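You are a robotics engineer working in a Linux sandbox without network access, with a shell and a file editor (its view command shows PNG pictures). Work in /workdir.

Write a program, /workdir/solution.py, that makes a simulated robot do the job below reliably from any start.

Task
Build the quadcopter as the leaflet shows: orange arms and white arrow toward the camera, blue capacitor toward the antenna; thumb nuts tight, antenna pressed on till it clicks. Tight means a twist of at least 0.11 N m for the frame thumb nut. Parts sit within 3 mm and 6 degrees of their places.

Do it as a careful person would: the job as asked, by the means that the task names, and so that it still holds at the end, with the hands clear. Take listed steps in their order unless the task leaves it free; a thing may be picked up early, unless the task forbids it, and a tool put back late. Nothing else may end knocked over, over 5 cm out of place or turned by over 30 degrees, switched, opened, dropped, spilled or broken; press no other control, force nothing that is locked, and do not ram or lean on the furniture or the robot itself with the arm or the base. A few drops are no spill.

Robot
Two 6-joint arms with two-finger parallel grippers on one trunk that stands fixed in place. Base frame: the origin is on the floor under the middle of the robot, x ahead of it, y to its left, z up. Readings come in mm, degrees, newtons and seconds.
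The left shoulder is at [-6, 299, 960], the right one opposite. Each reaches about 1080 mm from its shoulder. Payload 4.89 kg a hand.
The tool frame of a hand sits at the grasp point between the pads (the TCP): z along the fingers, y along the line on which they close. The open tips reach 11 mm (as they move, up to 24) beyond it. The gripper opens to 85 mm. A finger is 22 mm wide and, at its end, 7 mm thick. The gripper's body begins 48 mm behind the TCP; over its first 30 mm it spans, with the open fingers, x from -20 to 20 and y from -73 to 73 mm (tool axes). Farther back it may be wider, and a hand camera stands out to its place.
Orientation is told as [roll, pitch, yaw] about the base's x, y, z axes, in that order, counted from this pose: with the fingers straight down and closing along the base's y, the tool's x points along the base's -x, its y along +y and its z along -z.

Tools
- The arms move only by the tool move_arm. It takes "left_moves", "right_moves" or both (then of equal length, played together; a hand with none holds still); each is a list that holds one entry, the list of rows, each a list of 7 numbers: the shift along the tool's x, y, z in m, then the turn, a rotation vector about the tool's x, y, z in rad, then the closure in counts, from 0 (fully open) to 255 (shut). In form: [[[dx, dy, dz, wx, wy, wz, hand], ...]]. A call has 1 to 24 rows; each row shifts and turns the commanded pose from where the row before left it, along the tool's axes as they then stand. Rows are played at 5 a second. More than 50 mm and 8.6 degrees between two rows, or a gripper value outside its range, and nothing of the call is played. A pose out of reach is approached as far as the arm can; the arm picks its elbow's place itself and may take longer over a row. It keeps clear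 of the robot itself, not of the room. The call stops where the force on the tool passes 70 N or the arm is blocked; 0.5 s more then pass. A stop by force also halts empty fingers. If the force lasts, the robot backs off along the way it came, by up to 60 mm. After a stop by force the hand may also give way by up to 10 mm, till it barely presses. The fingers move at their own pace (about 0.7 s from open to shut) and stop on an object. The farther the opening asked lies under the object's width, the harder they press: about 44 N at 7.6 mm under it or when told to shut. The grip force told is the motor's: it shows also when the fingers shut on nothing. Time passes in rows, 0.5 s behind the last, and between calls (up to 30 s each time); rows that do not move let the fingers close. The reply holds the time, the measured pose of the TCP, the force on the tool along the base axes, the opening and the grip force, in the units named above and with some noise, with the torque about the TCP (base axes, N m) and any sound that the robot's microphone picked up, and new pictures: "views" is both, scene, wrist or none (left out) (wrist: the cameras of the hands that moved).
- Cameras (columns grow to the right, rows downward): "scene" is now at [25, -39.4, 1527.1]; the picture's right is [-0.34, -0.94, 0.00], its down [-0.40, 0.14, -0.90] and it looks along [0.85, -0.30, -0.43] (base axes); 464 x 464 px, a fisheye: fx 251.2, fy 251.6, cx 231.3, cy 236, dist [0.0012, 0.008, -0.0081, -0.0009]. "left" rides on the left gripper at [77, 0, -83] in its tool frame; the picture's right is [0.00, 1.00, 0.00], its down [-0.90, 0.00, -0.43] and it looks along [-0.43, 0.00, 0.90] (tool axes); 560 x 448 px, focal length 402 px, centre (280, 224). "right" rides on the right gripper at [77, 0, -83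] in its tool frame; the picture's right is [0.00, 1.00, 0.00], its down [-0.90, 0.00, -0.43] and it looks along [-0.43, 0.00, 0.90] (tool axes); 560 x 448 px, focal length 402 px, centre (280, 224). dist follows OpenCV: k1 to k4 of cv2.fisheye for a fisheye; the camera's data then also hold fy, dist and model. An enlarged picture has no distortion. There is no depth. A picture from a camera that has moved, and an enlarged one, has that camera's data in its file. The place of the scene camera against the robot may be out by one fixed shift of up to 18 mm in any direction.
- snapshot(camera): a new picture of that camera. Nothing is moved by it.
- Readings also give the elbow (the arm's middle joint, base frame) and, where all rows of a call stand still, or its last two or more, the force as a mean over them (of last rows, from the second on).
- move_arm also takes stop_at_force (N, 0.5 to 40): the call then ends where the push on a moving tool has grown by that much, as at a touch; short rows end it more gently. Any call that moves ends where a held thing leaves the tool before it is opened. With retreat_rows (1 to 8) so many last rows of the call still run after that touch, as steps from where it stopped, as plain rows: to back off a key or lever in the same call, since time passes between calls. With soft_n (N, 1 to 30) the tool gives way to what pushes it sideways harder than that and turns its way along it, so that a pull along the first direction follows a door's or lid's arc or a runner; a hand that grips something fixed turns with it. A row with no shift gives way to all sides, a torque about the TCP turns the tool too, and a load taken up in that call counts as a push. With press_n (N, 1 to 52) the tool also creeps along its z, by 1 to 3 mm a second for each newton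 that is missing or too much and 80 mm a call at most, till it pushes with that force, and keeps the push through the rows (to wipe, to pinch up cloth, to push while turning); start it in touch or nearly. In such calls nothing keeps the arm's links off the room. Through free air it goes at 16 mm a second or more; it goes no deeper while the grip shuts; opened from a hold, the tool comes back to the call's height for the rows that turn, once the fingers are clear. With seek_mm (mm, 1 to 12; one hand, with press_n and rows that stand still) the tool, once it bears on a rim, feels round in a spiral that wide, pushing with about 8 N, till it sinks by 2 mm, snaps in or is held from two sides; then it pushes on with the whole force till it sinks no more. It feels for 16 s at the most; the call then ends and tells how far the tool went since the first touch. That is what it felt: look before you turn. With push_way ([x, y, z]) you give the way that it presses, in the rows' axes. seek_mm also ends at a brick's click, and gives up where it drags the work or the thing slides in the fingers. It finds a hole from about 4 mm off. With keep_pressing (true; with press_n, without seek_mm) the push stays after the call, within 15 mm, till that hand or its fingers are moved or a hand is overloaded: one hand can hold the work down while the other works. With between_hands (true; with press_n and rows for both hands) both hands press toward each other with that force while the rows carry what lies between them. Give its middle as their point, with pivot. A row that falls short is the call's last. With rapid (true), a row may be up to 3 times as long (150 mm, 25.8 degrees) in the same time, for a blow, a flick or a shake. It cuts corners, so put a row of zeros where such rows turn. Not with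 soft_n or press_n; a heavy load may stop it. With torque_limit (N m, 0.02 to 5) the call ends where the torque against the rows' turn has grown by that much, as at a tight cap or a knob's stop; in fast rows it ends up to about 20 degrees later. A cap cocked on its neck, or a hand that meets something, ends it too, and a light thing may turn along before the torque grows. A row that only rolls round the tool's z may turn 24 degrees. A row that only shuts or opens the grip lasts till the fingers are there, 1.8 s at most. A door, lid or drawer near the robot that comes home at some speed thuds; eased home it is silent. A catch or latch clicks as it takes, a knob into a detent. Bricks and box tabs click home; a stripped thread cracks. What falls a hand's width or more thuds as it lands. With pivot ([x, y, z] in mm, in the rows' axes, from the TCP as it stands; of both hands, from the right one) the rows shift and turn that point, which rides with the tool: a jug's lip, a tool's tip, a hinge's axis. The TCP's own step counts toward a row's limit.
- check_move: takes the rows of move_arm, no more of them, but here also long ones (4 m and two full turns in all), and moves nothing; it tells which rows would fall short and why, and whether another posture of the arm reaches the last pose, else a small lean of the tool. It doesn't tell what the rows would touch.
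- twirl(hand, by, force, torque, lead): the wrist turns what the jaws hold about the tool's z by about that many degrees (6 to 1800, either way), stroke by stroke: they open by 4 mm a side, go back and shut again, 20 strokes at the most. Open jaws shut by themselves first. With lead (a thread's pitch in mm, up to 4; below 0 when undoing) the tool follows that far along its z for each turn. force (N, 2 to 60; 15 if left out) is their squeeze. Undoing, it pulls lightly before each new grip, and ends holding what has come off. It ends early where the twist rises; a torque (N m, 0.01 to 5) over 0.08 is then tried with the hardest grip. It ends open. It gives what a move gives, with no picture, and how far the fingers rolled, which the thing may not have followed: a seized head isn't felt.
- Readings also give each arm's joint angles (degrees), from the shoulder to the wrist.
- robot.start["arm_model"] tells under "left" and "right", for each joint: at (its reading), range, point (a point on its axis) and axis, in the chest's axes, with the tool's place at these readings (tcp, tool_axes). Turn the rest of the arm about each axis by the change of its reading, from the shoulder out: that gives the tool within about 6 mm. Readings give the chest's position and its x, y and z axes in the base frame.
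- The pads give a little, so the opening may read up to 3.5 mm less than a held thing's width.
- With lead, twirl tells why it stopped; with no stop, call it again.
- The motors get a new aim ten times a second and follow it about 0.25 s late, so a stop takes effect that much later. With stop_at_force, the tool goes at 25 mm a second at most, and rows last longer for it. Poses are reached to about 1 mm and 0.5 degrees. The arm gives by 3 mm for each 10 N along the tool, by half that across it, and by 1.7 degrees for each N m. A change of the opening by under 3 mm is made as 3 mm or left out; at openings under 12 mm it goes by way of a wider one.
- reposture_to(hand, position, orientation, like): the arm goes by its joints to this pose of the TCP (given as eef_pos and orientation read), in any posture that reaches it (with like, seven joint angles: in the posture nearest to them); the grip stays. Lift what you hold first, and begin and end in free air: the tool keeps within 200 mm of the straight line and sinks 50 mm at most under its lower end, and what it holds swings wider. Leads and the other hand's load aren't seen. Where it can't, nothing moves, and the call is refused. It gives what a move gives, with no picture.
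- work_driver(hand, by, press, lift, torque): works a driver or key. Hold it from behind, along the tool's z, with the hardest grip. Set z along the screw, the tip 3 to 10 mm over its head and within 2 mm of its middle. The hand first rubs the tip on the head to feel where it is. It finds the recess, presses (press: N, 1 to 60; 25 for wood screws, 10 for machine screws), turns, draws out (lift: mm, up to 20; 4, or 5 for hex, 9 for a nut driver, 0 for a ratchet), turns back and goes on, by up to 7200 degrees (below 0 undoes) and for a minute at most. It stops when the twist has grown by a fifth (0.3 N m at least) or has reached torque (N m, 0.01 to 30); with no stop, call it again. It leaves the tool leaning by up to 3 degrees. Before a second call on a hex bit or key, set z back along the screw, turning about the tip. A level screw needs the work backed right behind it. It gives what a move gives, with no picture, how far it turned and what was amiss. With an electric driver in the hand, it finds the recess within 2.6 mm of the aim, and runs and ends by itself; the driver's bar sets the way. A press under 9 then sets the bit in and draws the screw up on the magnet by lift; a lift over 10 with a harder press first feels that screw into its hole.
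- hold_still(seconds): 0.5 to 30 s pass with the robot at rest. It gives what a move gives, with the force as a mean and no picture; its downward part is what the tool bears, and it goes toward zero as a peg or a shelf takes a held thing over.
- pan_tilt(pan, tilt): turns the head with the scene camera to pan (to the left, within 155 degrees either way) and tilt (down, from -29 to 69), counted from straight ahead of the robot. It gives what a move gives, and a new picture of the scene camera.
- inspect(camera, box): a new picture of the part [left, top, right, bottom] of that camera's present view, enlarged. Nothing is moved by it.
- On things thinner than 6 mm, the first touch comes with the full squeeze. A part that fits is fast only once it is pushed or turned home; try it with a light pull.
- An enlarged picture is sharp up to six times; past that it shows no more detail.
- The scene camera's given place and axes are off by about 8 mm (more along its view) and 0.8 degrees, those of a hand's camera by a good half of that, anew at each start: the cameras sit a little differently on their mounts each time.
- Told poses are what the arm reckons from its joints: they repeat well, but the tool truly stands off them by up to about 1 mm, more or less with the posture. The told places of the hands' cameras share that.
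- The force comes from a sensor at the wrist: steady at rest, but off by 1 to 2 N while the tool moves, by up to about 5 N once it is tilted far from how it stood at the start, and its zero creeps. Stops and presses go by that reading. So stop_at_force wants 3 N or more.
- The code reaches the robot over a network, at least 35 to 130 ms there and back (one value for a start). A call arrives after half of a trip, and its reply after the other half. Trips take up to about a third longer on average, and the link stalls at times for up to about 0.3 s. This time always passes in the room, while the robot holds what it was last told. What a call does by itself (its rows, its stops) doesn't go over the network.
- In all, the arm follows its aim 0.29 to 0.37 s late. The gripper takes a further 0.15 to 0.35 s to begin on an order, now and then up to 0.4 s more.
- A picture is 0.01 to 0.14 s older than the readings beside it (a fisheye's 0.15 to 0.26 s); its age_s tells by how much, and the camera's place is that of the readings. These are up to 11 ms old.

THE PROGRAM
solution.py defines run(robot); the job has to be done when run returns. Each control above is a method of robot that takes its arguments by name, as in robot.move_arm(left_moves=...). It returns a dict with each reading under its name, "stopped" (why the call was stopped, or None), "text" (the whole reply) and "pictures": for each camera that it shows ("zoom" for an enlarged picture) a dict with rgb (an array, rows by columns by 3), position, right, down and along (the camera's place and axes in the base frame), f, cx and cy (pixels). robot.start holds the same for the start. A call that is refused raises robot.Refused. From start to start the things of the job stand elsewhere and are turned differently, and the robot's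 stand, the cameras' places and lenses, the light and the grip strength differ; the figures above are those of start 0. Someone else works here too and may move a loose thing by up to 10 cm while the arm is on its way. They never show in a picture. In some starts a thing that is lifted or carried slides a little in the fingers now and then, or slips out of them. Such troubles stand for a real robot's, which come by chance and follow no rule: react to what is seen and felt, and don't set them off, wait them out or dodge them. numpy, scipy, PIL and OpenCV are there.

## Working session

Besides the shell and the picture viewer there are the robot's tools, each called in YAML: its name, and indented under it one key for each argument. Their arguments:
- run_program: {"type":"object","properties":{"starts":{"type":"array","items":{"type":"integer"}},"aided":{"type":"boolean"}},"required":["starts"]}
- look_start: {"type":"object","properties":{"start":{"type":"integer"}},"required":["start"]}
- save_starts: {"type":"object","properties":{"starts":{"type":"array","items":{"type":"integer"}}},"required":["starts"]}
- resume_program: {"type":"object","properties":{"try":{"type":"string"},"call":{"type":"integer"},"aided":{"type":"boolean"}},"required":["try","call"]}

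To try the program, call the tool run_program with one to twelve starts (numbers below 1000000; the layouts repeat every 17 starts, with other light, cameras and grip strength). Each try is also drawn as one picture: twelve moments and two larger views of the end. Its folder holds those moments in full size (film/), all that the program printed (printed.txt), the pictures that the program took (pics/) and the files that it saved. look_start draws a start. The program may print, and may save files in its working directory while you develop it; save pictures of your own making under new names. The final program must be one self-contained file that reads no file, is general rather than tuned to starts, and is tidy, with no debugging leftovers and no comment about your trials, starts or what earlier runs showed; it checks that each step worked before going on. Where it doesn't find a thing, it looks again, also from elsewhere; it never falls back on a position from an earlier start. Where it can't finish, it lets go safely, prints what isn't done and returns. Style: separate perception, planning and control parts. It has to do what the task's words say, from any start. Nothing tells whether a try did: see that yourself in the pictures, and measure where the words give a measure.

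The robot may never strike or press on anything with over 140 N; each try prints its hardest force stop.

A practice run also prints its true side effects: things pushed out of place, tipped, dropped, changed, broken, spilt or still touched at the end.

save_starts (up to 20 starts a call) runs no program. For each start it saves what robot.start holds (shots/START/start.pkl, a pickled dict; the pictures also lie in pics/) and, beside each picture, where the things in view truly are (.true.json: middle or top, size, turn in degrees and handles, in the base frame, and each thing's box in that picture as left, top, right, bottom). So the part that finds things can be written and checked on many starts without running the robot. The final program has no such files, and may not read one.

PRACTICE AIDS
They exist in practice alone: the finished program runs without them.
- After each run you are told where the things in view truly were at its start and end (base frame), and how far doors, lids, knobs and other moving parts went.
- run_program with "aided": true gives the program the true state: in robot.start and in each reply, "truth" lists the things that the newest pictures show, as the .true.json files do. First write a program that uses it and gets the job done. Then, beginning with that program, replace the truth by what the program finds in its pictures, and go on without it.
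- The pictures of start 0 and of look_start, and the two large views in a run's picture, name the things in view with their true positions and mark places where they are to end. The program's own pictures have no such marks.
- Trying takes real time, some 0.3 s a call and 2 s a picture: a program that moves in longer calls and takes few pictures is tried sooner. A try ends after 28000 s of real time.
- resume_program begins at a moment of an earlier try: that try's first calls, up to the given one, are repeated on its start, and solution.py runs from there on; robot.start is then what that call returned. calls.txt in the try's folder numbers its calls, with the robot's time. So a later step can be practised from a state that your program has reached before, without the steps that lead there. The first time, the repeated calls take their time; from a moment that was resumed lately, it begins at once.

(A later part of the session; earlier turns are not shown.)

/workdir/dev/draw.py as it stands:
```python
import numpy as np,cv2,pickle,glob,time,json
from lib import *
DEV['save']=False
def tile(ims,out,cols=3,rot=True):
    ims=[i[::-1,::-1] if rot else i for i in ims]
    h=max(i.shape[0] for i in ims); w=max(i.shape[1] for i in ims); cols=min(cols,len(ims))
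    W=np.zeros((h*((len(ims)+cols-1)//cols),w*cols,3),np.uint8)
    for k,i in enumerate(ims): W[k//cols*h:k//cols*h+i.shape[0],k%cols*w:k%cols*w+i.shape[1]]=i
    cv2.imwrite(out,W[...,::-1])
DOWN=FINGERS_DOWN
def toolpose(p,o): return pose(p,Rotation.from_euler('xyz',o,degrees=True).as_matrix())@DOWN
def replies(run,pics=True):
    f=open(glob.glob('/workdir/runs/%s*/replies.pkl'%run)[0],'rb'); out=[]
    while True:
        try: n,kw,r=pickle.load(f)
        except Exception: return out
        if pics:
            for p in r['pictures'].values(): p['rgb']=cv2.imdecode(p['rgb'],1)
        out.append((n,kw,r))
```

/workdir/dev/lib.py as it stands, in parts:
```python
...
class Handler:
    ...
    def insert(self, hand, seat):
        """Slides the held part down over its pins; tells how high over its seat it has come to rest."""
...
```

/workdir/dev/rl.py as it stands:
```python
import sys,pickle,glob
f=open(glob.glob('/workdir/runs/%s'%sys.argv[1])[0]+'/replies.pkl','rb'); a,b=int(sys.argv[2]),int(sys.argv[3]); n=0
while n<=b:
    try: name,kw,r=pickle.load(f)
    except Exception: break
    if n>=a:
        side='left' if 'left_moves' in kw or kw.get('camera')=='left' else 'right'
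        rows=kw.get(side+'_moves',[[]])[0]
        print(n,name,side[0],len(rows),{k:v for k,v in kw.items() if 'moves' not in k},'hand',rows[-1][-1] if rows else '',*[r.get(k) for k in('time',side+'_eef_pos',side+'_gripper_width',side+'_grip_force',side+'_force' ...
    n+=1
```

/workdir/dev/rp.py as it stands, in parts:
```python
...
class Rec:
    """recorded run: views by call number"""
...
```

run_program:
  starts: [8,9,10,11]
  aided: true

```text
start 8: the program ran to its end; ended at 937 s after 449 calls; force stops 0; side effects: none; picture: runs/025_start8/film.png
truly, at the start (base frame, mm): bottom plate middle [897.0, -305.0, 767.0], turned 115.0 degrees; orange motor arm middle [762.0, -11.0, 769.0], turned -86.0 degrees; standoff middle [737.0, -517.0, 758.0], turned -16.0 degrees; orange motor arm middle [861.0, -4.0, 769.0], turned -86.0 degrees; teal motor arm middle [812.0, -7.0, 769.0], turned -86.0 degrees; teal motor arm middle [911.0, 0.0, 769.0], turned -86.0 degrees; standoff middle [813.0, -581.0, 758.0], turned 142.0 degrees; clamp plate middle [887.0, -547.0, 765.0], turned 141.0 degrees; speed controller board middle [835.0, -487.0, 749.0], turned -90.0 degrees; flight controller board middle [893.0, -493.0, 748.0], turned -90.0 degrees; nose camera middle [912.0, 131.0, 757.0], turned 86.0 degrees; top plate middle [816.0, -688.0, 755.0], turned 0.0 degrees; frame thumb nut middle [700.0, -436.0, 746.0], turned -146.0 degrees; frame thumb nut middle [688.0, -537.0, 746.0], turned 14.0 degrees; frame thumb nut middle [711.0, -627.0, 750.0], turned -52.0 degrees; frame thumb nut middle [685.0, -692.0, 746.0], turned -51.0 degrees
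truly, at the end (base frame, mm): bottom plate middle [789.0, -293.0, 767.0], turned 90.0 degrees; orange motor arm middle [734.0, -217.0, 765.0], turned 133.0 degrees; standoff middle [737.0, -517.0, 758.0], turned -16.0 degrees; orange motor arm middle [844.0, -218.0, 765.0], turned 46.0 degrees; teal motor arm middle [846.0, -350.0, 765.0], turned -43.0 degrees; teal motor arm middle [733.0, -352.0, 765.0], turned -135.0 degrees; standoff middle [813.0, -581.0, 758.0], turned 142.0 degrees; clamp plate middle [789.0, -285.0, 768.0], turned 91.0 degrees; speed controller board middle [786.0, -413.0, 745.0], turned -22.0 degrees; flight controller board middle [893.0, -493.0, 748.0], turned -90.0 degrees; nose camera middle [912.0, 131.0, 757.0], turned 86.0 degrees; top plate middle [816.0, -688.0, 755.0], turned 0.0 degrees; frame thumb nut middle [700.0, -436.0, 746.0], turned -146.0 degrees; frame thumb nut middle [688.0, -537.0, 746.0], turned 14.0 degrees; frame thumb nut middle [711.0, -627.0, 750.0], turned -52.0 degrees; frame thumb nut middle [685.0, -692.0, 746.0], turned -51.0 degrees
Trying again: the right arm did not get there (DROPPED by harness).
Trying again: the right arm did not get there (stopped in row 5 (right hand): the held thing left the tool; the commanded pose is now the measured one).
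Trying again: the right arm did not get there (DROPPED by harness).
Trying again: the right arm did not get there (stopped in row 6 (right hand): the held thing left the tool; the commanded pose is now the measured one).
Trying again: the teal motor arm has left the fingers.
Trying again: the right arm did not get there (DROPPED by harness).
Trying again: the teal motor arm has left the fingers.
Trying again: the right arm did not get there (DROPPED by harness).
Trying again: there is no way to grip the speed controller.
Trying again: there is no way to grip the speed controller.
Trying again: there is no way to grip the speed controller.
Trying again: there is no way to grip the speed controller.
Trying again: there is no way to grip the speed controller.
Trying again: there is no way to grip the speed controller.
Stopped: dev limit. Not fitted: speed controller, flight controller, nose camera, standoff, standoff, standoff, standoff, top plate, thumb nut, thumb nut, thumb nut, thumb nut, antenna

start 9: the program ran to its end; ended at 645 s after 270 calls; force stops 0; side effects: none; picture: runs/025_start9/film.png
truly, at the start (base frame, mm): bottom plate middle [811.0, -256.0, 767.0], turned -29.0 degrees; orange motor arm middle [741.0, 50.0, 769.0], turned -92.0 degrees; standoff middle [810.0, -350.0, 754.0], turned -8.0 degrees; orange motor arm middle [841.0, 47.0, 769.0], turned -92.0 degrees; standoff middle [993.0, -525.0, 754.0], turned -39.0 degrees; teal motor arm middle [791.0, 48.0, 769.0], turned -92.0 degrees; standoff middle [690.0, -508.0, 754.0], turned -32.0 degrees; teal motor arm middle [891.0, 45.0, 769.0], turned -92.0 degrees; standoff middle [778.0, -589.0, 758.0], turned -8.0 degrees; clamp plate middle [888.0, -478.0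, 765.0], turned 97.0 degrees; speed controller board middle [835.0, -437.0, 749.0], turned -90.0 degrees; flight controller board middle [893.0, -443.0, 748.0], turned -90.0 degrees; nose camera middle [765.0, 157.0, 757.0], turned 67.0 degrees; top plate middle [816.0, -638.0, 755.0], turned 0.0 degrees; frame thumb nut middle [739.0, -383.0, 746.0], turned -44.0 degrees; frame thumb nut middle [688.0, -554.0, 746.0], turned -27.0 degrees
truly, at the end (base frame, mm): bottom plate middle [789.0, -232.0, 767.0], turned -90.0 degrees; orange motor arm middle [846.0, -307.0, 765.0], turned -45.0 degrees; standoff middle [810.0, -350.0, 754.0], turned -8.0 degrees; orange motor arm middle [856.0, -212.0, 760.0], turned 53.0 degrees; teal motor arm middle [791.0, 49.0, 769.0], turned -92.0 degrees; standoff middle [690.0, -508.0, 754.0], turned -32.0 degrees; teal motor arm middle [891.0, 45.0, 769.0], turned -92.0 degrees; standoff middle [778.0, -589.0, 758.0], turned -8.0 degrees; clamp plate middle [888.0, -478.0, 765.0], turned 97.0 degrees; speed controller board middle [835.0, -437.0, 749.0], turned -90.0 degrees; flight controller board middle [893.0, -443.0, 748.0], turned -90.0 degrees; nose camera middle [765.0, 157.0, 757.0], turned 67.0 degrees; top plate middle [816.0, -638.0, 755.0], turned 0.0 degrees; frame thumb nut middle [739.0, -383.0, 746.0], turned -44.0 degrees; frame thumb nut middle [688.0, -554.0, 746.0], turned -27.0 degrees; frame thumb nut middle [763.0, -517.0, 750.0], turned -20.0 degrees
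Trying again: the right arm did not get there (stopped in row 5 (right hand): the held thing left the tool; the commanded pose is now the measured one).
Trying again: the right arm did not get there (DROPPED by harness).
Trying again: the orange motor arm has left the fingers.
Trying again: the right arm did not get there (DROPPED by harness).
Trying again: there is no way to grip the orange motor arm.
Trying again: there is no way to grip the orange motor arm.
Trying again: there is no way to grip the orange motor arm.
Trying again: there is no way to grip the orange motor arm.
Trying again: there is no way to grip the orange motor arm.
Trying again: there is no way to grip the orange motor arm.
Stopped: dev limit. Not fitted: orange motor arm, teal motor arm, teal motor arm, clamp plate, speed controller, flight controller, nose camera, standoff, standoff, standoff, standoff, top plate, thumb nut, thumb nut, thumb nut, thumb nut, antenna

start 10: the program ran to its end; ended at 814 s after 400 calls; force stops 0; side effects: none; picture: runs/025_start10/film.png
truly, at the start (base frame, mm): bottom plate middle [905.0, -241.0, 767.0], turned 69.0 degrees; orange motor arm middle [793.0, -3.0, 769.0], turned -90.0 degrees; standoff middle [834.0, -467.0, 758.0], turned -96.0 degrees; orange motor arm middle [893.0, -3.0, 769.0], turned -90.0 degrees; standoff middle [832.0, -593.0, 758.0], turned -130.0 degrees; teal motor arm middle [843.0, -3.0, 769.0], turned -90.0 degrees; teal motor arm middle [943.0, -3.0, 769.0], turned -90.0 degrees; standoff middle [749.0, -571.0, 758.0], turned -145.0 degrees; clamp plate middle [941.0, -575.0, 764.0], turned -128.0 degrees; speed controller board middle [883.0, -484.0, 749.0], turned -96.0 degrees; nose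 camera middle [949.0, 145.0, 757.0], turned 161.0 degrees; top plate middle [844.0, -682.0, 755.0], turned -6.0 degrees; frame thumb nut middle [797.0, -453.0, 750.0], turned -3.0 degrees; frame thumb nut middle [822.0, -526.0, 750.0], turned -68.0 degrees; frame thumb nut middle [756.0, -612.0, 750.0], turned 144.0 degrees; tail antenna middle [905.0, 127.0, 780.0], turned -90.0 degrees
truly, at the end (base frame, mm): bottom plate middle [839.0, -295.0, 767.0], turned 90.0 degrees; orange motor arm middle [784.0, -219.0, 765.0], turned 133.0 degrees; standoff middle [834.0, -467.0, 758.0], turned -96.0 degrees; orange motor arm middle [893.0, -219.0, 765.0], turned 47.0 degrees; standoff middle [832.0, -593.0, 758.0], turned -130.0 degrees; teal motor arm middle [807.0, -112.0, 753.0], turned 43.0 degrees; teal motor arm middle [894.0, -354.0, 765.0], turned -45.0 degrees; standoff middle [749.0, -571.0, 758.0], turned -145.0 degrees; clamp plate middle [941.0, -575.0, 764.0], turned -128.0 degrees; speed controller board middle [883.0, -484.0, 749.0], turned -96.0 degrees; flight controller board middle [940.0, -496.0, 748.0], turned -96.0 degrees; top plate middle [844.0, -682.0, 755.0], turned -6.0 degrees; frame thumb nut middle [797.0, -453.0, 750.0], turned -3.0 degrees; frame thumb nut middle [863.0, -631.0, 750.0], turned -169.0 degrees; frame thumb nut middle [822.0, -526.0, 750.0], turned -68.0 degrees; frame thumb nut middle [756.0, -612.0, 750.0], turned 144.0 degrees
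Trying again: the right arm did not get there (DROPPED by harness).
Trying again: the right arm did not get there (DROPPED by harness).
Trying again: the right arm did not get there (DROPPED by harness).
Trying again: the left arm did not get there (DROPPED by harness).
Trying again: the right arm did not get there (out of reach).
Trying again: the right arm did not get there (out of reach).
Trying again: the right arm did not get there (out of reach).
Trying again: the right arm did not get there (out of reach).
Trying again: the right arm did not get there (out of reach).
Trying again: the right arm did not get there (out of reach).
Stopped: dev limit. Not fitted: teal motor arm, clamp plate, speed controller, flight controller, nose camera, standoff, standoff, standoff, standoff, top plate, thumb nut, thumb nut, thumb nut, thumb nut, antenna

start 11: the program ran to its end; ended at 1024 s after 470 calls; force stops 0; side effects: none; picture: runs/025_start11/film.png
truly, at the start (base frame, mm): bottom plate middle [869.0, -168.0, 767.0], turned -46.0 degrees; orange motor arm middle [813.0, 90.0, 769.0], turned -88.0 degrees; standoff middle [795.0, -369.0, 758.0], turned 158.0 degrees; orange motor arm middle [913.0, 93.0, 769.0], turned -88.0 degrees; teal motor arm middle [863.0, 92.0, 769.0], turned -88.0 degrees; standoff middle [765.0, -536.0, 758.0], turned -51.0 degrees; teal motor arm middle [981.0, 236.0, 764.0], turned 104.0 degrees; standoff middle [835.0, -451.0, 758.0], turned -96.0 degrees; clamp plate middle [865.0, -555.0, 767.0], turned 17.0 degrees; speed controller board middle [877.0, -368.0, 749.0], turned -89.0 degrees; flight controller board middle [935.0, -373.0, 748.0], turned -89.0 degrees; nose camera middle [868.0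, 224.0, 757.0], turned -9.0 degrees; top plate middle [862.0, -570.0, 755.0], turned 1.0 degrees; frame thumb nut middle [753.0, -346.0, 750.0], turned 66.0 degrees; frame thumb nut middle [764.0, -435.0, 750.0], turned -129.0 degrees; frame thumb nut middle [871.0, -482.0, 750.0], turned -59.0 degrees
truly, at the end (base frame, mm): bottom plate middle [840.0, -172.0, 767.0], turned -89.0 degrees; orange motor arm middle [895.0, -248.0, 765.0], turned -47.0 degrees; standoff middle [800.0, -368.0, 758.0], turned 157.0 degrees; orange motor arm middle [783.0, -245.0, 765.0], turned -137.0 degrees; teal motor arm middle [895.0, -111.0, 765.0], turned 46.0 degrees; standoff middle [768.0, -535.0, 758.0], turned -52.0 degrees; teal motor arm middle [783.0, -113.0, 765.0], turned 135.0 degrees; standoff middle [840.0, -451.0, 758.0], turned -97.0 degrees; clamp plate middle [840.0, -179.0, 768.0], turned 91.0 degrees; speed controller board middle [884.0, -171.0, 755.0], turned -89.0 degrees; flight controller board middle [940.0, -374.0, 748.0], turned -90.0 degrees; nose camera middle [868.0, 224.0, 757.0], turned -9.0 degrees; top plate middle [864.0, -570.0, 755.0], turned 1.0 degrees; frame thumb nut middle [768.0, -434.0, 750.0], turned -129.0 degrees; frame thumb nut middle [875.0, -482.0, 750.0], turned -60.0 degrees; frame thumb nut middle [805.0, -422.0, 750.0], turned -27.0 degrees
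Trying again: the right arm did not get there (DROPPED by harness).
Trying again: the right arm did not get there (stopped in row 9 (right hand): the held thing left the tool; the commanded pose is now the measured one).
Trying again: the right arm did not get there (stopped in row 5 (right hand): the held thing left the tool; the commanded pose is now the measured one).
Trying again: the right arm did not get there (DROPPED by harness).
Trying again: there is no way to grip the speed controller.
Trying again: there is no way to grip the speed controller.
Trying again: there is no way to grip the speed controller.
Trying again: there is no way to grip the speed controller.
Trying again: there is no way to grip the speed controller.
Trying again: there is no way to grip the speed controller.
Stopped: dev limit. Not fitted: speed controller, flight controller, nose camera, standoff, standoff, standoff, standoff, top plate, thumb nut, thumb nut, thumb nut, thumb nut, antenna
```

```bash
cd /workdir; for s in 8 9 10 11; do echo == $s; grep -E "DROP|TROUBLE|ADMITTED| admit |plan |fell|=== " runs/025_start$s/log.txt | cut -c1-190 | awk '!/no way/ || n++<1' | head -48; done
```

```text
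== 8
#57 plan bottom plate right False 0.45 (893.48 -298.50 740.34 y115.22 l0.12) (790.00 -280.00 740.00 y90.00 l0.00) grip [0.00 0.00 -23.69 | 0.00 0.00 0.00] 5.00
#71 DROP bottom plate at [881.0, -296.1, 798.1] opening 0.00
#71 TROUBLE the right arm did not get there (DROPPED by harness)
#80    admit bottom plate (893.03 -298.36 740.09 y114.97 l0.03) 0.89 1625.23
#80    ADMITTED err [-0.8 -0.1  0.6] yaw -0 lean 0/0
#80 plan bottom plate right False 0.45 (893.03 -298.36 740.09 y114.97 l0.03) (790.00 -280.00 740.00 y90.00 l0.00) grip [0.00 0.00 -23.69 | 0.00 0.00 0.00] 5.00
#91 TROUBLE the right arm did not get there (stopped in row 5 (right hand): the held thing left the tool; the commanded pose is now the measured one)
#100    admit bottom plate (892.92 -298.87 739.98 y114.91 l0.05) 0.88 1599.87
#100    ADMITTED err [ 0.  -0.6  0.5] yaw -0 lean 0/0
#100 plan bottom plate right False 0.45 (892.92 -298.87 739.98 y114.91 l0.05) (790.00 -280.00 740.00 y90.00 l0.00) grip [0.00 0.00 -23.69 | 0.00 0.00 0.00] 5.00
#119 === step 1 orange motor arm
#119 plan orange motor arm right True 0.61 (757.41 38.43 755.50 y-85.96 l0.17) (768.76 -247.76 751.49 y134.77 l0.33) grip [-48.00 0.00 -21.58 | 0.00 0.00 0.00] 5.00
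#148 === step 2 orange motor arm
#148 plan orange motor arm right True 1.51 (858.64 45.39 754.22 y-86.45 l0.43) (810.79 -248.38 751.00 y44.65 l0.04) grip [-54.36 0.00 -22.30 | 0.00 15.00 0.00] 5.00
#162 DROP orange motor arm at [859.0, -17.3, 818.9] opening 0.00
#162 TROUBLE the right arm did not get there (DROPPED by harness)
#171    admit orange motor arm (857.51 52.01 755.09 y-86.10 l0.03) 0.85 860.77
#171    ADMITTED err [-0.1 -0.4 -0.4] yaw -0 lean 0/0
#171 plan orange motor arm right True 1.56 (857.51 52.01 755.09 y-86.10 l0.03) (810.79 -248.38 751.00 y44.65 l0.04) grip [-54.36 0.00 -22.30 | 0.00 15.00 0.00] 5.00
#204 === step 3 teal motor arm
#204 plan teal motor arm right True 0.27 (807.86 42.28 754.97 y-86.20 l0.01) (810.58 -312.35 751.30 y-45.22 l0.01) grip [-48.00 0.00 -21.58 | 0.00 0.00 0.00] 5.00
#217 TROUBLE the right arm did not get there (stopped in row 6 (right hand): the held thing left the tool; the commanded pose is now the measured one)
#226    admit teal motor arm (811.66 28.69 754.79 y-84.08 l0.10) 0.88 877.04
#226    ADMITTED err [-0.2  0.5 -0.6] yaw -0 lean 0/0
#226 plan teal motor arm right True 0.26 (811.66 28.69 754.79 y-84.08 l0.10) (810.58 -312.35 751.30 y-45.22 l0.01) grip [-48.00 0.00 -21.58 | 0.00 0.00 0.00] 5.00
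#242 DROP teal motor arm at [844.9, -346.7, 837.9] opening 0.00
#242 TROUBLE the teal motor arm has left the fingers
#251    admit teal motor arm (795.04 -279.14 754.83 y-46.33 l32.11) 0.87 761.09
#251    ADMITTED err [-0.5 -0.1 -0.3] yaw -0 lean 32/31
#251 plan teal motor arm right True 7.10 (795.04 -279.14 754.83 y-46.33 l32.11) (810.70 -312.18 750.94 y-45.38 l0.01) grip [-65.64 0.00 -23.30 | 0.00 -15.00 0.00] 5.00
#279 === step 4 teal motor arm
#279 plan teal motor arm right True 5.95 (907.40 49.09 755.50 y-86.02 l0.27) (768.80 -312.22 750.99 y-135.27 l0.02) grip [-84.29 0.00 -22.29 | 0.00 30.00 0.00] 5.00
#295 DROP teal motor arm at [723.8, -380.3, 854.3] opening 0.00
#295 TROUBLE the right arm did not get there (DROPPED by harness)
#305    admit teal motor arm (827.49 -322.96 777.15 y-133.01 l13.29) 0.82 846.00
#305    ADMITTED err [-0.2  0.3  0. ] yaw -0 lean 13/14
#305 plan teal motor arm right True 1.66 (827.49 -322.96 777.15 y-133.01 l13.29) (769.62 -311.94 750.96 y-135.06 l0.01) grip [-41.64 0.00 -22.30 | 23.49 0.00 -178.46] 5.00
#321 DROP teal motor arm at [739.1, -341.4, 824.5] opening 0.00
#321 TROUBLE the teal motor arm has left the fingers
#330    admit teal motor arm (770.31 -312.16 790.15 y-133.06 l21.03) 0.74 499.89
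#330    ADMITTED err [-0.3  0.2  0.4] yaw -0 lean 21/21
#330 plan teal motor arm right True 1.84 (770.31 -312.16 790.15 y-133.06 l21.03) (770.35 -312.42 750.93 y-134.42 l0.01) grip [-48.00 0.00 -21.58 | 0.00 0.00 0.00] 5.00
#355 === step 5 clamp plate
#355 plan clamp plate right True 0.53 (885.54 -547.31 752.76 y-39.52 l3.83) (788.41 -285.41 755.97 y-89.70 l0.01) grip [-13.00 0.00 -32.46 | 0.00 0.00 0.00] 5.00
#383 === step 6 speed controller
#383 plan speed controller right True 1.76 (834.62 -494.91 744.22 y-90.01 l0.04) (788.54 -285.29 761.58 y90.36 l0.02) grip [0.00 0.00 -23.31 | 0.00 0.00 0.00] 2.50
#397 DROP speed controller at [783.8, -399.7, 820.4] opening 0.00
#397 TROUBLE the right arm did not get there (DROPPED by harness)
== 9
#57    admit flight controller (890.87 -445.38 744.13 y169.01 l0.02) 0.46 138.00
#57 plan bottom plate right False 0.21 (818.01 -258.93 740.34 y-28.77 l0.08) (790.00 -240.00 740.00 y-90.00 l0.00) grip [0.00 0.00 -23.69 | 0.00 0.00 0.00] 5.00
#68 TROUBLE the right arm did not get there (stopped in row 5 (right hand): the held thing left the tool; the commanded pose is now the measured one)
#77    admit bottom plate (816.34 -259.23 740.16 y-29.41 l0.11) 0.87 1618.74
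#77    ADMITTED err [-0.1  0.4  0.7] yaw -0 lean 0/0
#77    admit flight controller (892.52 -442.87 744.10 y-90.62 l0.02) 0.84 231.00
#77    ADMITTED err [-0.5  0.1  0.1] yaw -1 lean 0/0
#77 plan bottom plate right False 0.21 (816.34 -259.23 740.16 y-29.41 l0.11) (790.00 -240.00 740.00 y-90.00 l0.00) grip [0.00 0.00 -23.69 | 0.00 0.00 0.00] 5.00
#95 === step 1 orange motor arm
#95 plan orange motor arm right True 0.34 (742.89 99.54 755.31 y-91.40 l0.07) (810.41 -271.82 750.95 y-45.22 l0.15) grip [-48.00 0.00 -21.58 | 0.00 0.00 0.00] 5.00
#108 DROP orange motor arm at [809.2, -91.7, 832.3] opening 0.00
#108 TROUBLE the right arm did not get there (DROPPED by harness)
#117    admit orange motor arm (753.19 11.90 749.15 y-63.30 l1.05) 0.74 663.00
#117    ADMITTED err [ 0.3 -0.1 -0.5] yaw -0 lean 1/1
#117 plan orange motor arm right True 1.54 (843.43 98.07 754.67 y-91.93 l0.22) (810.23 -271.66 750.97 y-45.16 l0.01) grip [-54.36 0.00 -22.30 | 0.00 15.00 0.00] 5.00
#133 DROP orange motor arm at [848.5, -310.3, 838.1] opening 0.00
#133 TROUBLE the orange motor arm has left the fingers
#142    admit orange motor arm (803.31 -208.80 756.52 y-57.61 l90.05) 0.69 392.79
#142    ADMITTED err [ 0.2  0.6 -0.6] yaw 0 lean 90/91
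#142 plan orange motor arm right False 7.69 (803.31 -208.80 756.52 y-57.61 l90.05) (849.62 -259.47 750.54 y45.00 l90.00) grip [-48.00 -26.00 -4.00 | -90.00 -0.00 -0.00] 5.00
#161 plan orange motor arm right False 5.81 (752.94 11.88 749.68 y-63.47 l0.82) (738.63 -107.43 741.92 y15.00 l5.40) grip [-105.00 0.00 -34.89 | 0.00 0.00 0.00] 5.00
#179 plan orange motor arm right True 0.27 (738.20 -107.40 741.92 y15.15 l5.30) (810.31 -271.49 750.98 y-45.10 l0.02) grip [-48.00 0.00 -21.58 | 0.00 0.00 0.00] 5.00
#203 === step 2 orange motor arm
#203 plan orange motor arm right False 11.23 (849.82 -259.54 747.89 y45.05 l89.94) (738.63 -122.43 741.92 y15.00 l5.40) grip [-105.00 -16.89 -32.13 | -35.18 -35.18 -84.92] 5.00
#218 DROP orange motor arm at [880.1, -147.3, 867.6] opening 0.00
#218 TROUBLE the right arm did not get there (DROPPED by harness)
#227    admit orange motor arm (826.83 -250.46 743.03 y52.95 l4.88) 0.83 666.00
#227    ADMITTED err [-0.2 -0.   0.7] yaw -0 lean 5/5
#234    admit orange motor arm (826.84 -250.55 742.95 y53.00 l4.87) 0.71 576.00
#234    ADMITTED err [-0.2 -0.1  0.6] yaw -0 lean 5/5
#234 TROUBLE there is no way to grip the orange motor arm
#241    admit orange motor arm (826.89 -250.57 743.66 y52.92 l4.49) 0.75 603.00
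#241    ADMITTED err [ 0. -0.  1.] yaw -0 lean 4/5
#248    admit orange motor arm (826.78 -250.58 743.55 y52.89 l4.52) 0.77 621.00
#248    ADMITTED err [-0.1 -0.1  0.9] yaw -0 lean 5/5
#255    admit orange motor arm (826.79 -250.59 743.30 y52.91 l4.67) 0.73 594.00
#255    ADMITTED err [-0.1 -0.1  0.8] yaw -0 lean 5/5
#262    admit orange motor arm (826.90 -250.47 743.51 y52.97 l4.61) 0.72 585.00
#262    ADMITTED err [-0.   0.   0.9] yaw -0 lean 5/5
#269    admit orange motor arm (826.88 -250.45 743.18 y53.01 l4.78) 0.74 612.00
#269    ADMITTED err [-0.1  0.1  0.8] yaw 0 lean 5/5
== 10
#57 plan bottom plate right False 0.26 (906.88 -233.94 739.77 y69.34 l0.05) (840.00 -280.00 740.00 y90.00 l0.00) grip [0.00 0.00 -23.69 | 0.00 0.00 0.00] 5.00
#76 === step 1 orange motor arm
#76 plan orange motor arm right True 0.62 (791.20 47.76 755.19 y-89.87 l0.16) (818.67 -248.01 751.50 y134.81 l0.16) grip [-48.00 0.00 -21.58 | 0.00 0.00 0.00] 5.00
#102 === step 2 orange motor arm
#102 plan orange motor arm right False 5.41 (893.51 46.40 754.33 y-90.25 l0.33) (773.42 -131.00 741.92 y-30.00 l5.40) grip [-60.29 0.00 -21.29 | 0.00 30.00 0.00] 5.00
#121 plan orange motor arm right True 0.29 (773.66 -131.45 742.11 y-29.82 l5.10) (860.35 -247.55 751.00 y45.22 l0.06) grip [-48.00 0.00 -21.58 | 0.00 0.00 0.00] 5.00
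#134 DROP orange motor arm at [815.8, -155.6, 811.9] opening 0.00
#134 TROUBLE the right arm did not get there (DROPPED by harness)
#143    admit orange motor arm (740.20 -120.22 742.36 y-35.63 l5.20) 0.69 642.00
#143    ADMITTED err [-0.7 -0.2  0.3] yaw 0 lean 5/5
#143 plan orange motor arm right True 1.10 (740.20 -120.22 742.36 y-35.63 l5.20) (860.08 -247.52 750.93 y45.34 l0.03) grip [-48.00 0.00 -25.38 | 0.00 0.00 0.00] 5.00
#167 === step 3 teal motor arm
#167 plan teal motor arm right True 0.54 (844.39 47.73 754.95 y-90.11 l0.09) (860.58 -311.50 751.03 y-44.78 l0.01) grip [-48.00 0.00 -21.58 | 0.00 0.00 0.00] 5.00
#180 DROP teal motor arm at [940.8, -299.9, 849.7] opening 0.00
#180 TROUBLE the right arm did not get there (DROPPED by harness)
#189    admit teal motor arm (874.68 -197.81 771.17 y-27.02 l93.97) 0.83 604.67
#189    ADMITTED err [-0.7 -1.   0.9] yaw -0 lean 94/91
#189 plan teal motor arm right False 7.66 (874.68 -197.81 771.17 y-27.02 l93.97) (800.78 -180.82 750.54 y15.00 l90.00) grip [-50.71 -18.85 -4.00 | -89.44 -11.77 11.77] 5.00
#207 plan teal motor arm right False 8.59 (943.71 46.33 754.38 y-90.26 l0.26) (781.05 -1.05 745.92 y-45.00 l5.40) grip [-108.09 -5.35 -35.63 | -15.69 -9.06 -119.20] 5.00
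#225 plan teal motor arm right True 0.35 (781.62 -0.40 745.61 y-45.15 l5.28) (860.46 -311.16 751.02 y-44.79 l0.02) grip [-48.00 0.00 -21.58 | 0.00 0.00 0.00] 5.00
#245 DROP teal motor arm at [894.5, -345.9, 818.7] opening 0.00
#245 TROUBLE the right arm did not get there (DROPPED by harness)
#254    admit teal motor arm (857.95 -310.79 791.15 y-45.94 l20.66) 0.77 633.44
#254    ADMITTED err [-0.3 -0.2  1.4] yaw 0 lean 21/20
#254 plan teal motor arm right True 1.34 (857.95 -310.79 791.15 y-45.94 l20.66) (858.70 -310.82 750.98 y-45.97 l0.02) grip [-41.64 0.00 -22.30 | 0.00 -15.00 0.00] 5.00
#278 === step 4 teal motor arm
#278 plan teal motor arm right False 11.53 (799.94 -181.20 750.12 y15.07 l89.97) (783.63 -152.43 741.92 y15.00 l5.40) grip [-105.00 -16.89 -32.13 | -35.18 -35.18 -84.92] 5.00
#285 plan teal motor arm left False 12.89 (800.63 -180.94 747.80 y15.52 l94.91) (848.95 -1.05 745.92 y-135.00 l5.40) grip [-105.00 -16.89 -32.13 | -35.18 -35.18 -84.92] 5.00
#301 DROP teal motor arm at [878.6, -115.7, 857.0] opening 0.00
#301 TROUBLE the left arm did not get there (DROPPED by harness)
#311    admit teal motor arm (780.44 -155.60 750.73 y43.07 l90.04) 0.76 686.87
#311    ADMITTED err [ 0.3 -0.   1.3] yaw 0 lean 90/91
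#311 plan teal motor arm right False 10.83 (780.44 -155.60 750.73 y43.07 l90.04) (768.63 -142.57 741.92 y-15.00 l5.40) grip [-105.00 -11.94 -34.69 | -23.51 -23.51 -87.75] 5.00
#319 TROUBLE the right arm did not get there (out of reach)
#327 plan teal motor arm right False 10.83 (780.44 -155.60 750.73 y43.07 l90.04) (768.63 -142.57 741.92 y-15.00 l5.40) grip [-105.00 -11.94 -34.69 | -23.51 -23.51 -87.75] 5.00
#335 TROUBLE the right arm did not get there (out of reach)
#343 plan teal motor arm right False 10.83 (780.44 -155.60 750.73 y43.07 l90.04) (768.63 -142.57 741.92 y-15.00 l5.40) grip [-105.00 -11.94 -34.69 | -23.51 -23.51 -87.75] 5.00
#351 TROUBLE the right arm did not get there (out of reach)
#359 plan teal motor arm right False 10.83 (780.44 -155.60 750.73 y43.07 l90.04) (768.63 -142.57 741.92 y-15.00 l5.40) grip [-105.00 -11.94 -34.69 | -23.51 -23.51 -87.75] 5.00
#367 TROUBLE the right arm did not get there (out of reach)
#375 plan teal motor arm right False 10.83 (780.44 -155.60 750.73 y43.07 l90.04) (768.63 -142.57 741.92 y-15.00 l5.40) grip [-105.00 -11.94 -34.69 | -23.51 -23.51 -87.75] 5.00
#383 TROUBLE the right arm did not get there (out of reach)
#391 plan teal motor arm right False 10.83 (780.44 -155.60 750.73 y43.07 l90.04) (768.63 -142.57 741.92 y-15.00 l5.40) grip [-105.00 -11.94 -34.69 | -23.51 -23.51 -87.75] 5.00
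#399 TROUBLE the right arm did not get there (out of reach)
== 11
#57 plan bottom plate right False 0.28 (873.96 -174.65 740.82 y-46.40 l0.18) (840.00 -180.00 740.00 y-90.00 l0.00) grip [0.00 0.00 -23.69 | 0.00 0.00 0.00] 5.00
#76 === step 1 orange motor arm
#76 plan orange motor arm right True 1.86 (812.46 139.87 745.91 y-88.64 l5.32) (860.64 -212.21 751.02 y-44.96 l0.12) grip [-54.36 0.00 -22.30 | 0.00 15.00 0.00] 5.00
#103 === step 2 orange motor arm
#103 plan orange motor arm left False 8.18 (911.04 141.41 755.40 y-88.26 l0.24) (753.63 -37.57 741.92 y-15.00 l5.40) grip [-41.64 0.00 -22.30 | 23.49 0.00 -178.46] 5.00
#123 plan orange motor arm right True 0.64 (753.86 -38.06 741.20 y-14.86 l5.27) (818.79 -212.16 751.04 y-135.13 l0.04) grip [-48.00 0.00 -21.58 | 0.00 0.00 0.00] 5.00
#149 === step 3 teal motor arm
#149 plan teal motor arm right True 3.28 (860.74 139.97 754.72 y-87.91 l0.20) (818.66 -147.97 750.96 y135.01 l0.03) grip [-60.29 0.00 -21.29 | 0.00 30.00 0.00] 5.00
#162 DROP teal motor arm at [789.9, -50.2, 844.6] opening 0.00
#162 TROUBLE the right arm did not get there (DROPPED by harness)
#171    admit teal motor arm (746.92 -63.53 747.92 y-1.45 l90.07) 0.74 627.00
#171    ADMITTED err [-0.  -1.3 -0.2] yaw -0 lean 90/91
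#171 plan teal motor arm right False 5.72 (746.92 -63.53 747.92 y-1.45 l90.07) (763.79 -304.74 750.54 y15.00 l90.00) grip [-48.00 17.50 -4.00 | 90.00 0.00 0.00] 5.00
#189 plan teal motor arm left False 10.17 (994.82 188.89 744.24 y102.08 l2.90) (803.42 16.00 745.92 y30.00 l5.40) grip [-105.00 6.18 -35.63 | 11.77 -11.77 89.44] 5.00
#209 plan teal motor arm right True 0.69 (803.37 16.22 746.52 y29.75 l5.27) (818.75 -148.95 750.96 y134.99 l0.01) grip [-48.00 0.00 -21.58 | 0.00 0.00 0.00] 5.00
#223 TROUBLE the right arm did not get there (stopped in row 9 (right hand): the held thing left the tool; the commanded pose is now the measured one)
#232    admit teal motor arm (783.37 -68.96 742.99 y56.64 l7.05) 0.76 731.97
#232    ADMITTED err [ 0.5 -1.3  0.5] yaw -0 lean 7/7
#232 plan teal motor arm right True 3.02 (783.37 -68.96 742.99 y56.64 l7.05) (818.57 -148.75 750.98 y135.42 l0.02) grip [-41.64 0.00 -26.10 | 0.00 -15.00 0.00] 5.00
#259 === step 4 teal motor arm
#259 plan teal motor arm right False 11.34 (763.47 -306.14 748.78 y15.12 l90.10) (768.63 -662.43 741.92 y15.00 l5.40) grip [-105.00 11.94 -34.69 | 23.51 -23.51 87.75] 5.00
#271 TROUBLE the right arm did not get there (stopped in row 5 (right hand): the held thing left the tool; the commanded pose is now the measured one)
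#280    admit teal motor arm (766.39 -301.42 748.05 y13.66 l90.04) 0.68 581.95
#280    ADMITTED err [-0.8 -1.6 -0.1] yaw -0 lean 90/91
#280 plan teal motor arm right False 5.53 (766.39 -301.42 748.05 y13.66 l90.04) (763.79 -650.26 750.54 y-15.00 l90.00) grip [-48.00 -17.50 -4.00 | -90.00 -0.00 -0.00] 5.00
#299 plan teal motor arm right False 10.61 (763.23 -650.26 749.27 y-14.92 l90.17) (773.42 -641.00 741.92 y-30.00 l5.40) grip [-105.00 -16.89 -32.13 | -35.18 -35.18 -84.92] 5.00
#305 plan teal motor arm right False 7.42 (763.17 -651.69 748.57 y-13.05 l108.06) (763.79 -650.26 750.54 y-15.00 l90.00) grip [-48.00 -21.30 -4.00 | -90.00 -0.00 -0.00] 5.00
#325 plan teal motor arm right False 10.60 (763.08 -650.85 750.02 y-14.92 l89.98) (773.42 -641.00 741.92 y-30.00 l5.40) grip [-105.00 -16.89 -32.13 | -35.18 -35.18 -84.92] 5.00
#344 plan teal motor arm right True 0.48 (773.53 -641.27 741.51 y-30.06 l5.56) (860.33 -148.19 750.90 y45.32 l0.03) grip [-48.00 0.00 -21.58 | 0.00 0.00 0.00] 5.00
#369 === step 5 clamp plate
#369 plan clamp plate right True 0.18 (864.68 -555.86 755.97 y17.32 l0.36) (839.44 -180.49 756.03 y90.32 l0.03) grip [-13.00 0.00 -32.46 | 0.00 0.00 0.00] 5.00
#394 === step 6 speed controller
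#394 plan speed controller right True 2.12 (877.11 -376.73 743.97 y-89.64 l0.01) (839.71 -180.43 761.40 y-89.72 l0.04) grip [0.00 0.00 -23.31 | 0.00 0.00 0.00] 2.50
#401 plan speed controller right True 1.34 (876.23 -377.50 743.74 y-88.87 l0.04) (839.71 -180.43 761.40 y-89.72 l0.04) grip [0.00 0.00 -25.51 | 0.00 0.00 0.00] 5.00
#417 DROP speed controller at [856.7, -179.4, 849.8] opening 0.00
#417 TROUBLE the right arm did not get there (DROPPED by harness)
#427    admit speed controller (881.39 -180.97 751.10 y-88.92 l30.43) 0.74 609.00
#427    ADMITTED err [-0.3 -1.3  0.4] yaw 0 lean 30/31
#434    admit speed controller (881.24 -180.86 751.66 y-89.11 l30.95) 0.79 708.00
#434    ADMITTED err [-0.3 -1.2  0.9] yaw -0 lean 31/31
#434 TROUBLE there is no way to grip the speed controller
#441    admit speed controller (881.31 -180.94 751.46 y-89.11 l30.85) 0.80 714.00
#441    ADMITTED err [-0.3 -1.2  0.7] yaw -0 lean 31/31
#448    admit speed controller (881.31 -180.98 751.78 y-89.13 l30.87) 0.78 696.00
#448    ADMITTED err [-0.3 -1.3  1.1] yaw -0 lean 31/31
#455    admit speed controller (881.26 -180.81 751.66 y-89.05 l30.97) 0.80 711.00
#455    ADMITTED err [-0.3 -1.1  0.9] yaw -0 lean 31/31
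#462    admit speed controller (881.15 -180.83 751.52 y-89.10 l30.96) 0.76 681.00
```

```bash
cd /workdir && grep -E "ADMITTED| admit " runs/025_start8/log.txt | tail -2; sed -n '/#311 plan/,/#327/p' runs/025_start10/log.txt | cut -c1-200 | head -20; python3 dev/rl.py 025_start10 312 319 | cut -c1-250; ls runs/025_start8/o*admit* runs/025_start9/o*admit* runs/025_start11/o*admit* | sed 's/.*start//' | tr '\n' ' '; cat dev/m.py
```

```text
#448    admit speed controller (793.27 -416.54 740.50 y-22.17 l0.04) 0.74 741.00
#448    ADMITTED err [-0.7 -0.3  0.5] yaw -0 lean 0/0
#311 plan teal motor arm right False 10.83 (780.44 -155.60 750.73 y43.07 l90.04) (768.63 -142.57 741.92 y-15.00 l5.40) grip [-105.00 -11.94 -34.69 | -23.51 -23.51 -87.75] 5.00
#319 TROUBLE the right arm did not get there (out of reach)
#327 plan teal motor arm right False 10.83 (780.44 -155.60 750.73 y43.07 l90.04) (768.63 -142.57 741.92 y-15.00 l5.40) grip [-105.00 -11.94 -34.69 | -23.51 -23.51 -87.75] 5.00
312 move_arm r 24 {} hand 0 659.3 [807.1, -94.3, 873.8] 85.1 0.0 [2.9, -0.2, 0.4] None 
313 move_arm r 8 {} hand 0 661.6 [796.0, -94.1, 836.5] 85.1 0.1 [3.1, -0.9, 0.2] None 
314 move_arm r 1 {} hand 0 662.6 [796.1, -94.1, 836.7] 85.1 0.1 [3.2, -1.0, 0.4] None 
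315 snapshot r 0 {'camera': 'right'} hand  None None None None None None 
316 inspect r 0 {'camera': 'right', 'box': [108, 151, 479, 448]} hand  None None None None None None 
317 move_arm r 8 {} hand 0 664.3 [798.8, -92.1, 853.6] 85.1 0.1 [3.2, -0.6, 0.4] None 
318 hold_still r 0 {'seconds': 0.5} hand  665.3 [798.9, -92.0, 853.7] 85.1 0.0 [3.1, -0.5, 0.5] None 
319 move_arm r 4 {} hand 0 666.2 [799.2, -91.0, 853.6] 85.1 0.0 [3.1, -0.8, 0.6] None 
11/o0171_admit0.jpg 11/o0171_admit1.jpg 11/o0171_admit2.jpg 11/o0232_admit0.jpg 11/o0232_admit1.jpg 11/o0232_admit2.jpg 11/o0280_admit0.jpg 11/o0280_admit1.jpg 11/o0280_admit2.jpg 11/o0427_admit0.jpg 11/o0427_admit1.jpg 11/o0427_admit2.jpg 11/o0434_admit0.jpg 11/o0434_admit1.jpg 11/o0434_admit2.jpg 11/o0441_admit0.jpg 11/o0441_admit1.jpg 11/o0441_admit2.jpg 11/o0448_admit0.jpg 11/o0448_admit1.jpg 11/o0448_admit2.jpg 11/o0455_admit0.jpg 11/o0455_admit1.jpg 11/o0455_admit2.jpg 11/o0462_admit0.jpg 11/o0462_admit1.jpg 11/o0462_admit2.jpg 11/o0469_admit0.jpg 11/o0469_admit1.jpg 11/o0469_admit2.jpg 8/o0080_admit0.jpg 8/o0080_admit1.jpg 8/o0080_admit2.jpg 8/o0100_admit0.jpg 8/o0100_admit1.jpg 8/o0100_admit2.jpg 8/o0171_admit0.jpg 8/o0171_admit1.jpg 8/o0171_admit2.jpg 8/o0226_admit0.jpg 8/o0226_admit1.jpg 8/o0226_admit2.jpg 8/o0251_admit0.jpg 8/o0251_admit1.jpg 8/o0251_admit2.jpg 8/o0305_admit0.jpg 8/o0305_admit1.jpg 8/o0305_admit2.jpg 8/o0330_admit0.jpg 8/o0330_admit1.jpg 8/o0330_admit2.jpg 8/o0406_admit0.jpg 8/o0406_admit1.jpg 8/o0406_admit2.jpg 8/o0413_admit0.jpg 8/o0413_admit1.jpg 8/o0413_admit2.jpg 8/o0420_admit0.jpg 8/o0420_admit1.jpg 8/o0420_admit2.jpg 8/o0427_admit0.jpg 8/o0427_admit1.jpg 8/o0427_admit2.jpg 8/o0434_admit0.jpg 8/o0434_admit1.jpg 8/o0434_admit2.jpg 8/o0441_admit0.jpg 8/o0441_admit1.jpg 8/o0441_admit2.jpg 8/o0448_admit0.jpg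 8/o0448_admit1.jpg 8/o0448_admit2.jpg 9/o0077_admit0.jpg 9/o0077_admit1.jpg 9/o0077_admit2.jpg 9/o0117_admit0.jpg 9/o0117_admit1.jpg 9/o0117_admit2.jpg 9/o0142_admit0.jpg 9/o0142_admit1.jpg 9/o0142_admit2.jpg 9/o0227_admit0.jpg 9/o0227_admit1.jpg 9/o0227_admit2.jpg 9/o0234_admit0.jpg 9/o0234_admit1.jpg 9/o0234_admit2.jpg 9/o0241_admit0.jpg 9/o0241_admit1.jpg 9/o0241_admit2.jpg 9/o0248_admit0.jpg 9/o0248_admit1.jpg 9/o0248_admit2.jpg 9/o0255_admit0.jpg 9/o0255_admit1.jpg 9/o0255_admit2.jpg 9/o0262_admit0.jpg 9/o0262_admit1.jpg 9/o0262_admit2.jpg 9/o0269_admit0.jpg 9/o0269_admit1.jpg 9/o0269_admit2.jpg import sys,glob,cv2,numpy as np
# m.py run cols scale patterns...
d=glob.glob('/workdir/runs/%s*'%sys.argv[1])[0]; cols=int(sys.argv[2]); sc=float(sys.argv[3])
fs=[f for p in sys.argv[4:] for f in sorted(glob.glob(d+'/'+p))]
ims=[]
for f in fs:
    i=cv2.imread(f)
    if f.endswith('png') and 'scene' not in f and 'film' not in f: i=i[::-1,::-1].copy()
    i=cv2.resize(i,None,fx=sc,fy=sc,interpolation=cv2.INTER_AREA); cv2.putText(i,f.split('/')[-1][:-4],(3,14),0,0.5,(0,255,255),1); ims.append(i)
h=max(i.shape[0] for i in ims); w=max(i.shape[1] for i in ims); cols=min(cols,len(ims))
W=np.zeros((h*((len(ims)+cols-1)//cols),w*cols,3),np.uint8)
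for k,i in enumerate(ims): W[k//cols*h:k//cols*h+i.shape[0],k%cols*w:k%cols*w+i.shape[1]]=i
cv2.imwrite('/workdir/pics/a.png',W); print(len(ims),W.shape)
```

```bash
cd /workdir && python3 dev/m.py 025_start8 3 0.8 '../025_start8/o0406_admit[01].jpg' '../025_start9/o0227_admit[01].jpg' '../025_start11/o0427_admit[01].jpg'; python3 - <<'E'
import sys; sys.path.insert(0,'/workdir/dev')
from rp import *
r=Rec('025_start10',320)
for n in (313,317,319): print({k:v for k,v in r.R[n][2].items() if k in('right_joint angles','right_orientation','text')})
print(r.H['right'].kinematics.limits, r.R[0][2]['arm_model']['right']['range'])
E
```

```text
6 (716, 1344, 3)
{'text': "time: 661.6\nleft_eef_pos: [501.9, 419.3, 1021.9]\nleft_orientation: [0.1, 0.1, -0.1]\nleft_force: [0.4, -0.1, 0.0]\nleft_mean force: [0.42, -0.18, 0.22]\nleft_wrist_torque: [-0.01, 0.08, -0.01]\nleft_gripper_width: 0.0\nleft_grip_force: 30.1\nleft_joint angles: [-17.5, -7.1, 0.0, 114.6, 107.4, 90.1, -17.6]\nleft_elbow: [12.1, 397.9, 1382.0]\nright_eef_pos: [796.0, -94.1, 836.5]\nright_orientation: [-9.8, 59.4, 124.0]\nright_force: [3.1, -0.9, 0.2]\nright_mean force: [3.01, -0.74, 0.23]\nright_wrist_torque: [-0.02, 0.23, -0.2]\nright_gripper_width: 85.1\nright_grip_force: 0.1\nright_joint angles: [28.6, 59.0, 0.0, 73.7, 159.0, 145.9, -115.2]\nright_elbow: [376.0, -238.9, 1179.0]\nright joints allow a turn about the tool's z of: [290.0, -60.0]\nchest position: [-0.0, -0.0, 960.0]\nchest axes: [[1.0, 0.0, 0.0], [0.0, 1.0, 0.0], [0.0, 0.0, 1.0]]\nhead pan, tilt: [-12.0, 41.1]", 'right_orientation': [-9.8, 59.4, 124.0], 'right_joint angles': [28.6, 59.0, 0.0, 73.7, 159.0, 145.9, -115.2]}
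{'text': "time: 664.3\nleft_eef_pos: [501.9, 419.3, 1021.9]\nleft_orientation: [0.1, 0.1, -0.1]\nleft_force: [0.4, 0.1, 0.2]\nleft_wrist_torque: [-0.06, 0.07, 0.0]\nleft_gripper_width: 0.0\nleft_grip_force: 30.1\nleft_joint angles: [-17.5, -7.1, 0.0, 114.6, 107.4, 90.1, -17.6]\nleft_elbow: [12.1, 397.9, 1382.0]\nright_eef_pos: [798.8, -92.1, 853.6]\nright_orientation: [-9.7, 59.4, 124.1]\nright_force: [3.2, -0.6, 0.4]\nright_wrist_torque: [-0.05, 0.25, -0.26]\nright_gripper_width: 85.1\nright_grip_force: 0.1\nright_joint angles: [28.6, 57.7, 0.0, 73.1, 157.1, 145.9, -115.1]\nright_elbow: [372.1, -242.0, 1187.2]\nright hand out of reach, approached as far as the arm can: row 3 (row 3: the arm would meet the robot's body; short by 22.0 mm and 0.0 degrees)\nright joints allow a turn about the tool's z of: [290.0, -60.0]\nchest position: [-0.0, -0.0, 960.0]\nchest axes: [[1.0, 0.0, 0.0], [0.0, 1.0, 0.0], [0.0, 0.0, 1.0]]\nhead pan, tilt: [-12.0, 41.1]", 'right_orientation': [-9.7, 59.4, 124.1], 'right_joint angles': [28.6, 57.7, 0.0, 73.1, 157.1, 145.9, -115.1]}
{'text': "time: 666.2\nleft_eef_pos: [501.9, 419.4, 1021.9]\nleft_orientation: [0.1, 0.1, -0.1]\nleft_force: [0.2, -0.1, 0.3]\nleft_wrist_torque: [-0.02, 0.04, -0.01]\nleft_gripper_width: 0.0\nleft_grip_force: 30.0\nleft_joint angles: [-17.5, -7.1, 0.0, 114.6, 107.4, 90.1, -17.6]\nleft_elbow: [12.1, 397.9, 1382.0]\nright_eef_pos: [799.2, -91.0, 853.6]\nright_orientation: [-9.8, 59.4, 124.0]\nright_force: [3.1, -0.8, 0.6]\nright_wrist_torque: [-0.01, 0.26, -0.23]\nright_gripper_width: 85.1\nright_grip_force: 0.0\nright_joint angles: [28.7, 57.8, 0.0, 72.9, 157.0, 145.9, -115.0]\nright_elbow: [371.9, -240.9, 1187.0]\nright hand out of reach, approached as far as the arm can: row 1 (row 1: the arm would meet the robot's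 body; short by 26.0 mm and 1.0 degrees)\nright joints allow a turn about the tool's z of: [290.0, -60.0]\nchest position: [-0.0, -0.0, 960.0]\nchest axes: [[1.0, 0.0, 0.0], [0.0, 1.0, 0.0], [0.0, 0.0, 1.0]]\nhead pan, tilt: [-12.0, 41.1]", 'right_orientation': [-9.8, 59.4, 124.0], 'right_joint angles': [28.7, 57.8, 0.0, 72.9, 157.0, 145.9, -115.0]}
[[-166.  166.]
 [ -91.  108.]
 [  24.  160.]
 [ -62.  269.]
 [-166.  166.]
 [-171.  171.]] [[-170.0, 170.0], [-95.0, 112.0], [0.0, 0.0], [2.0, 164.0], [-66.0, 273.0], [-170.0, 170.0], [-175.0, 175.0]]
```

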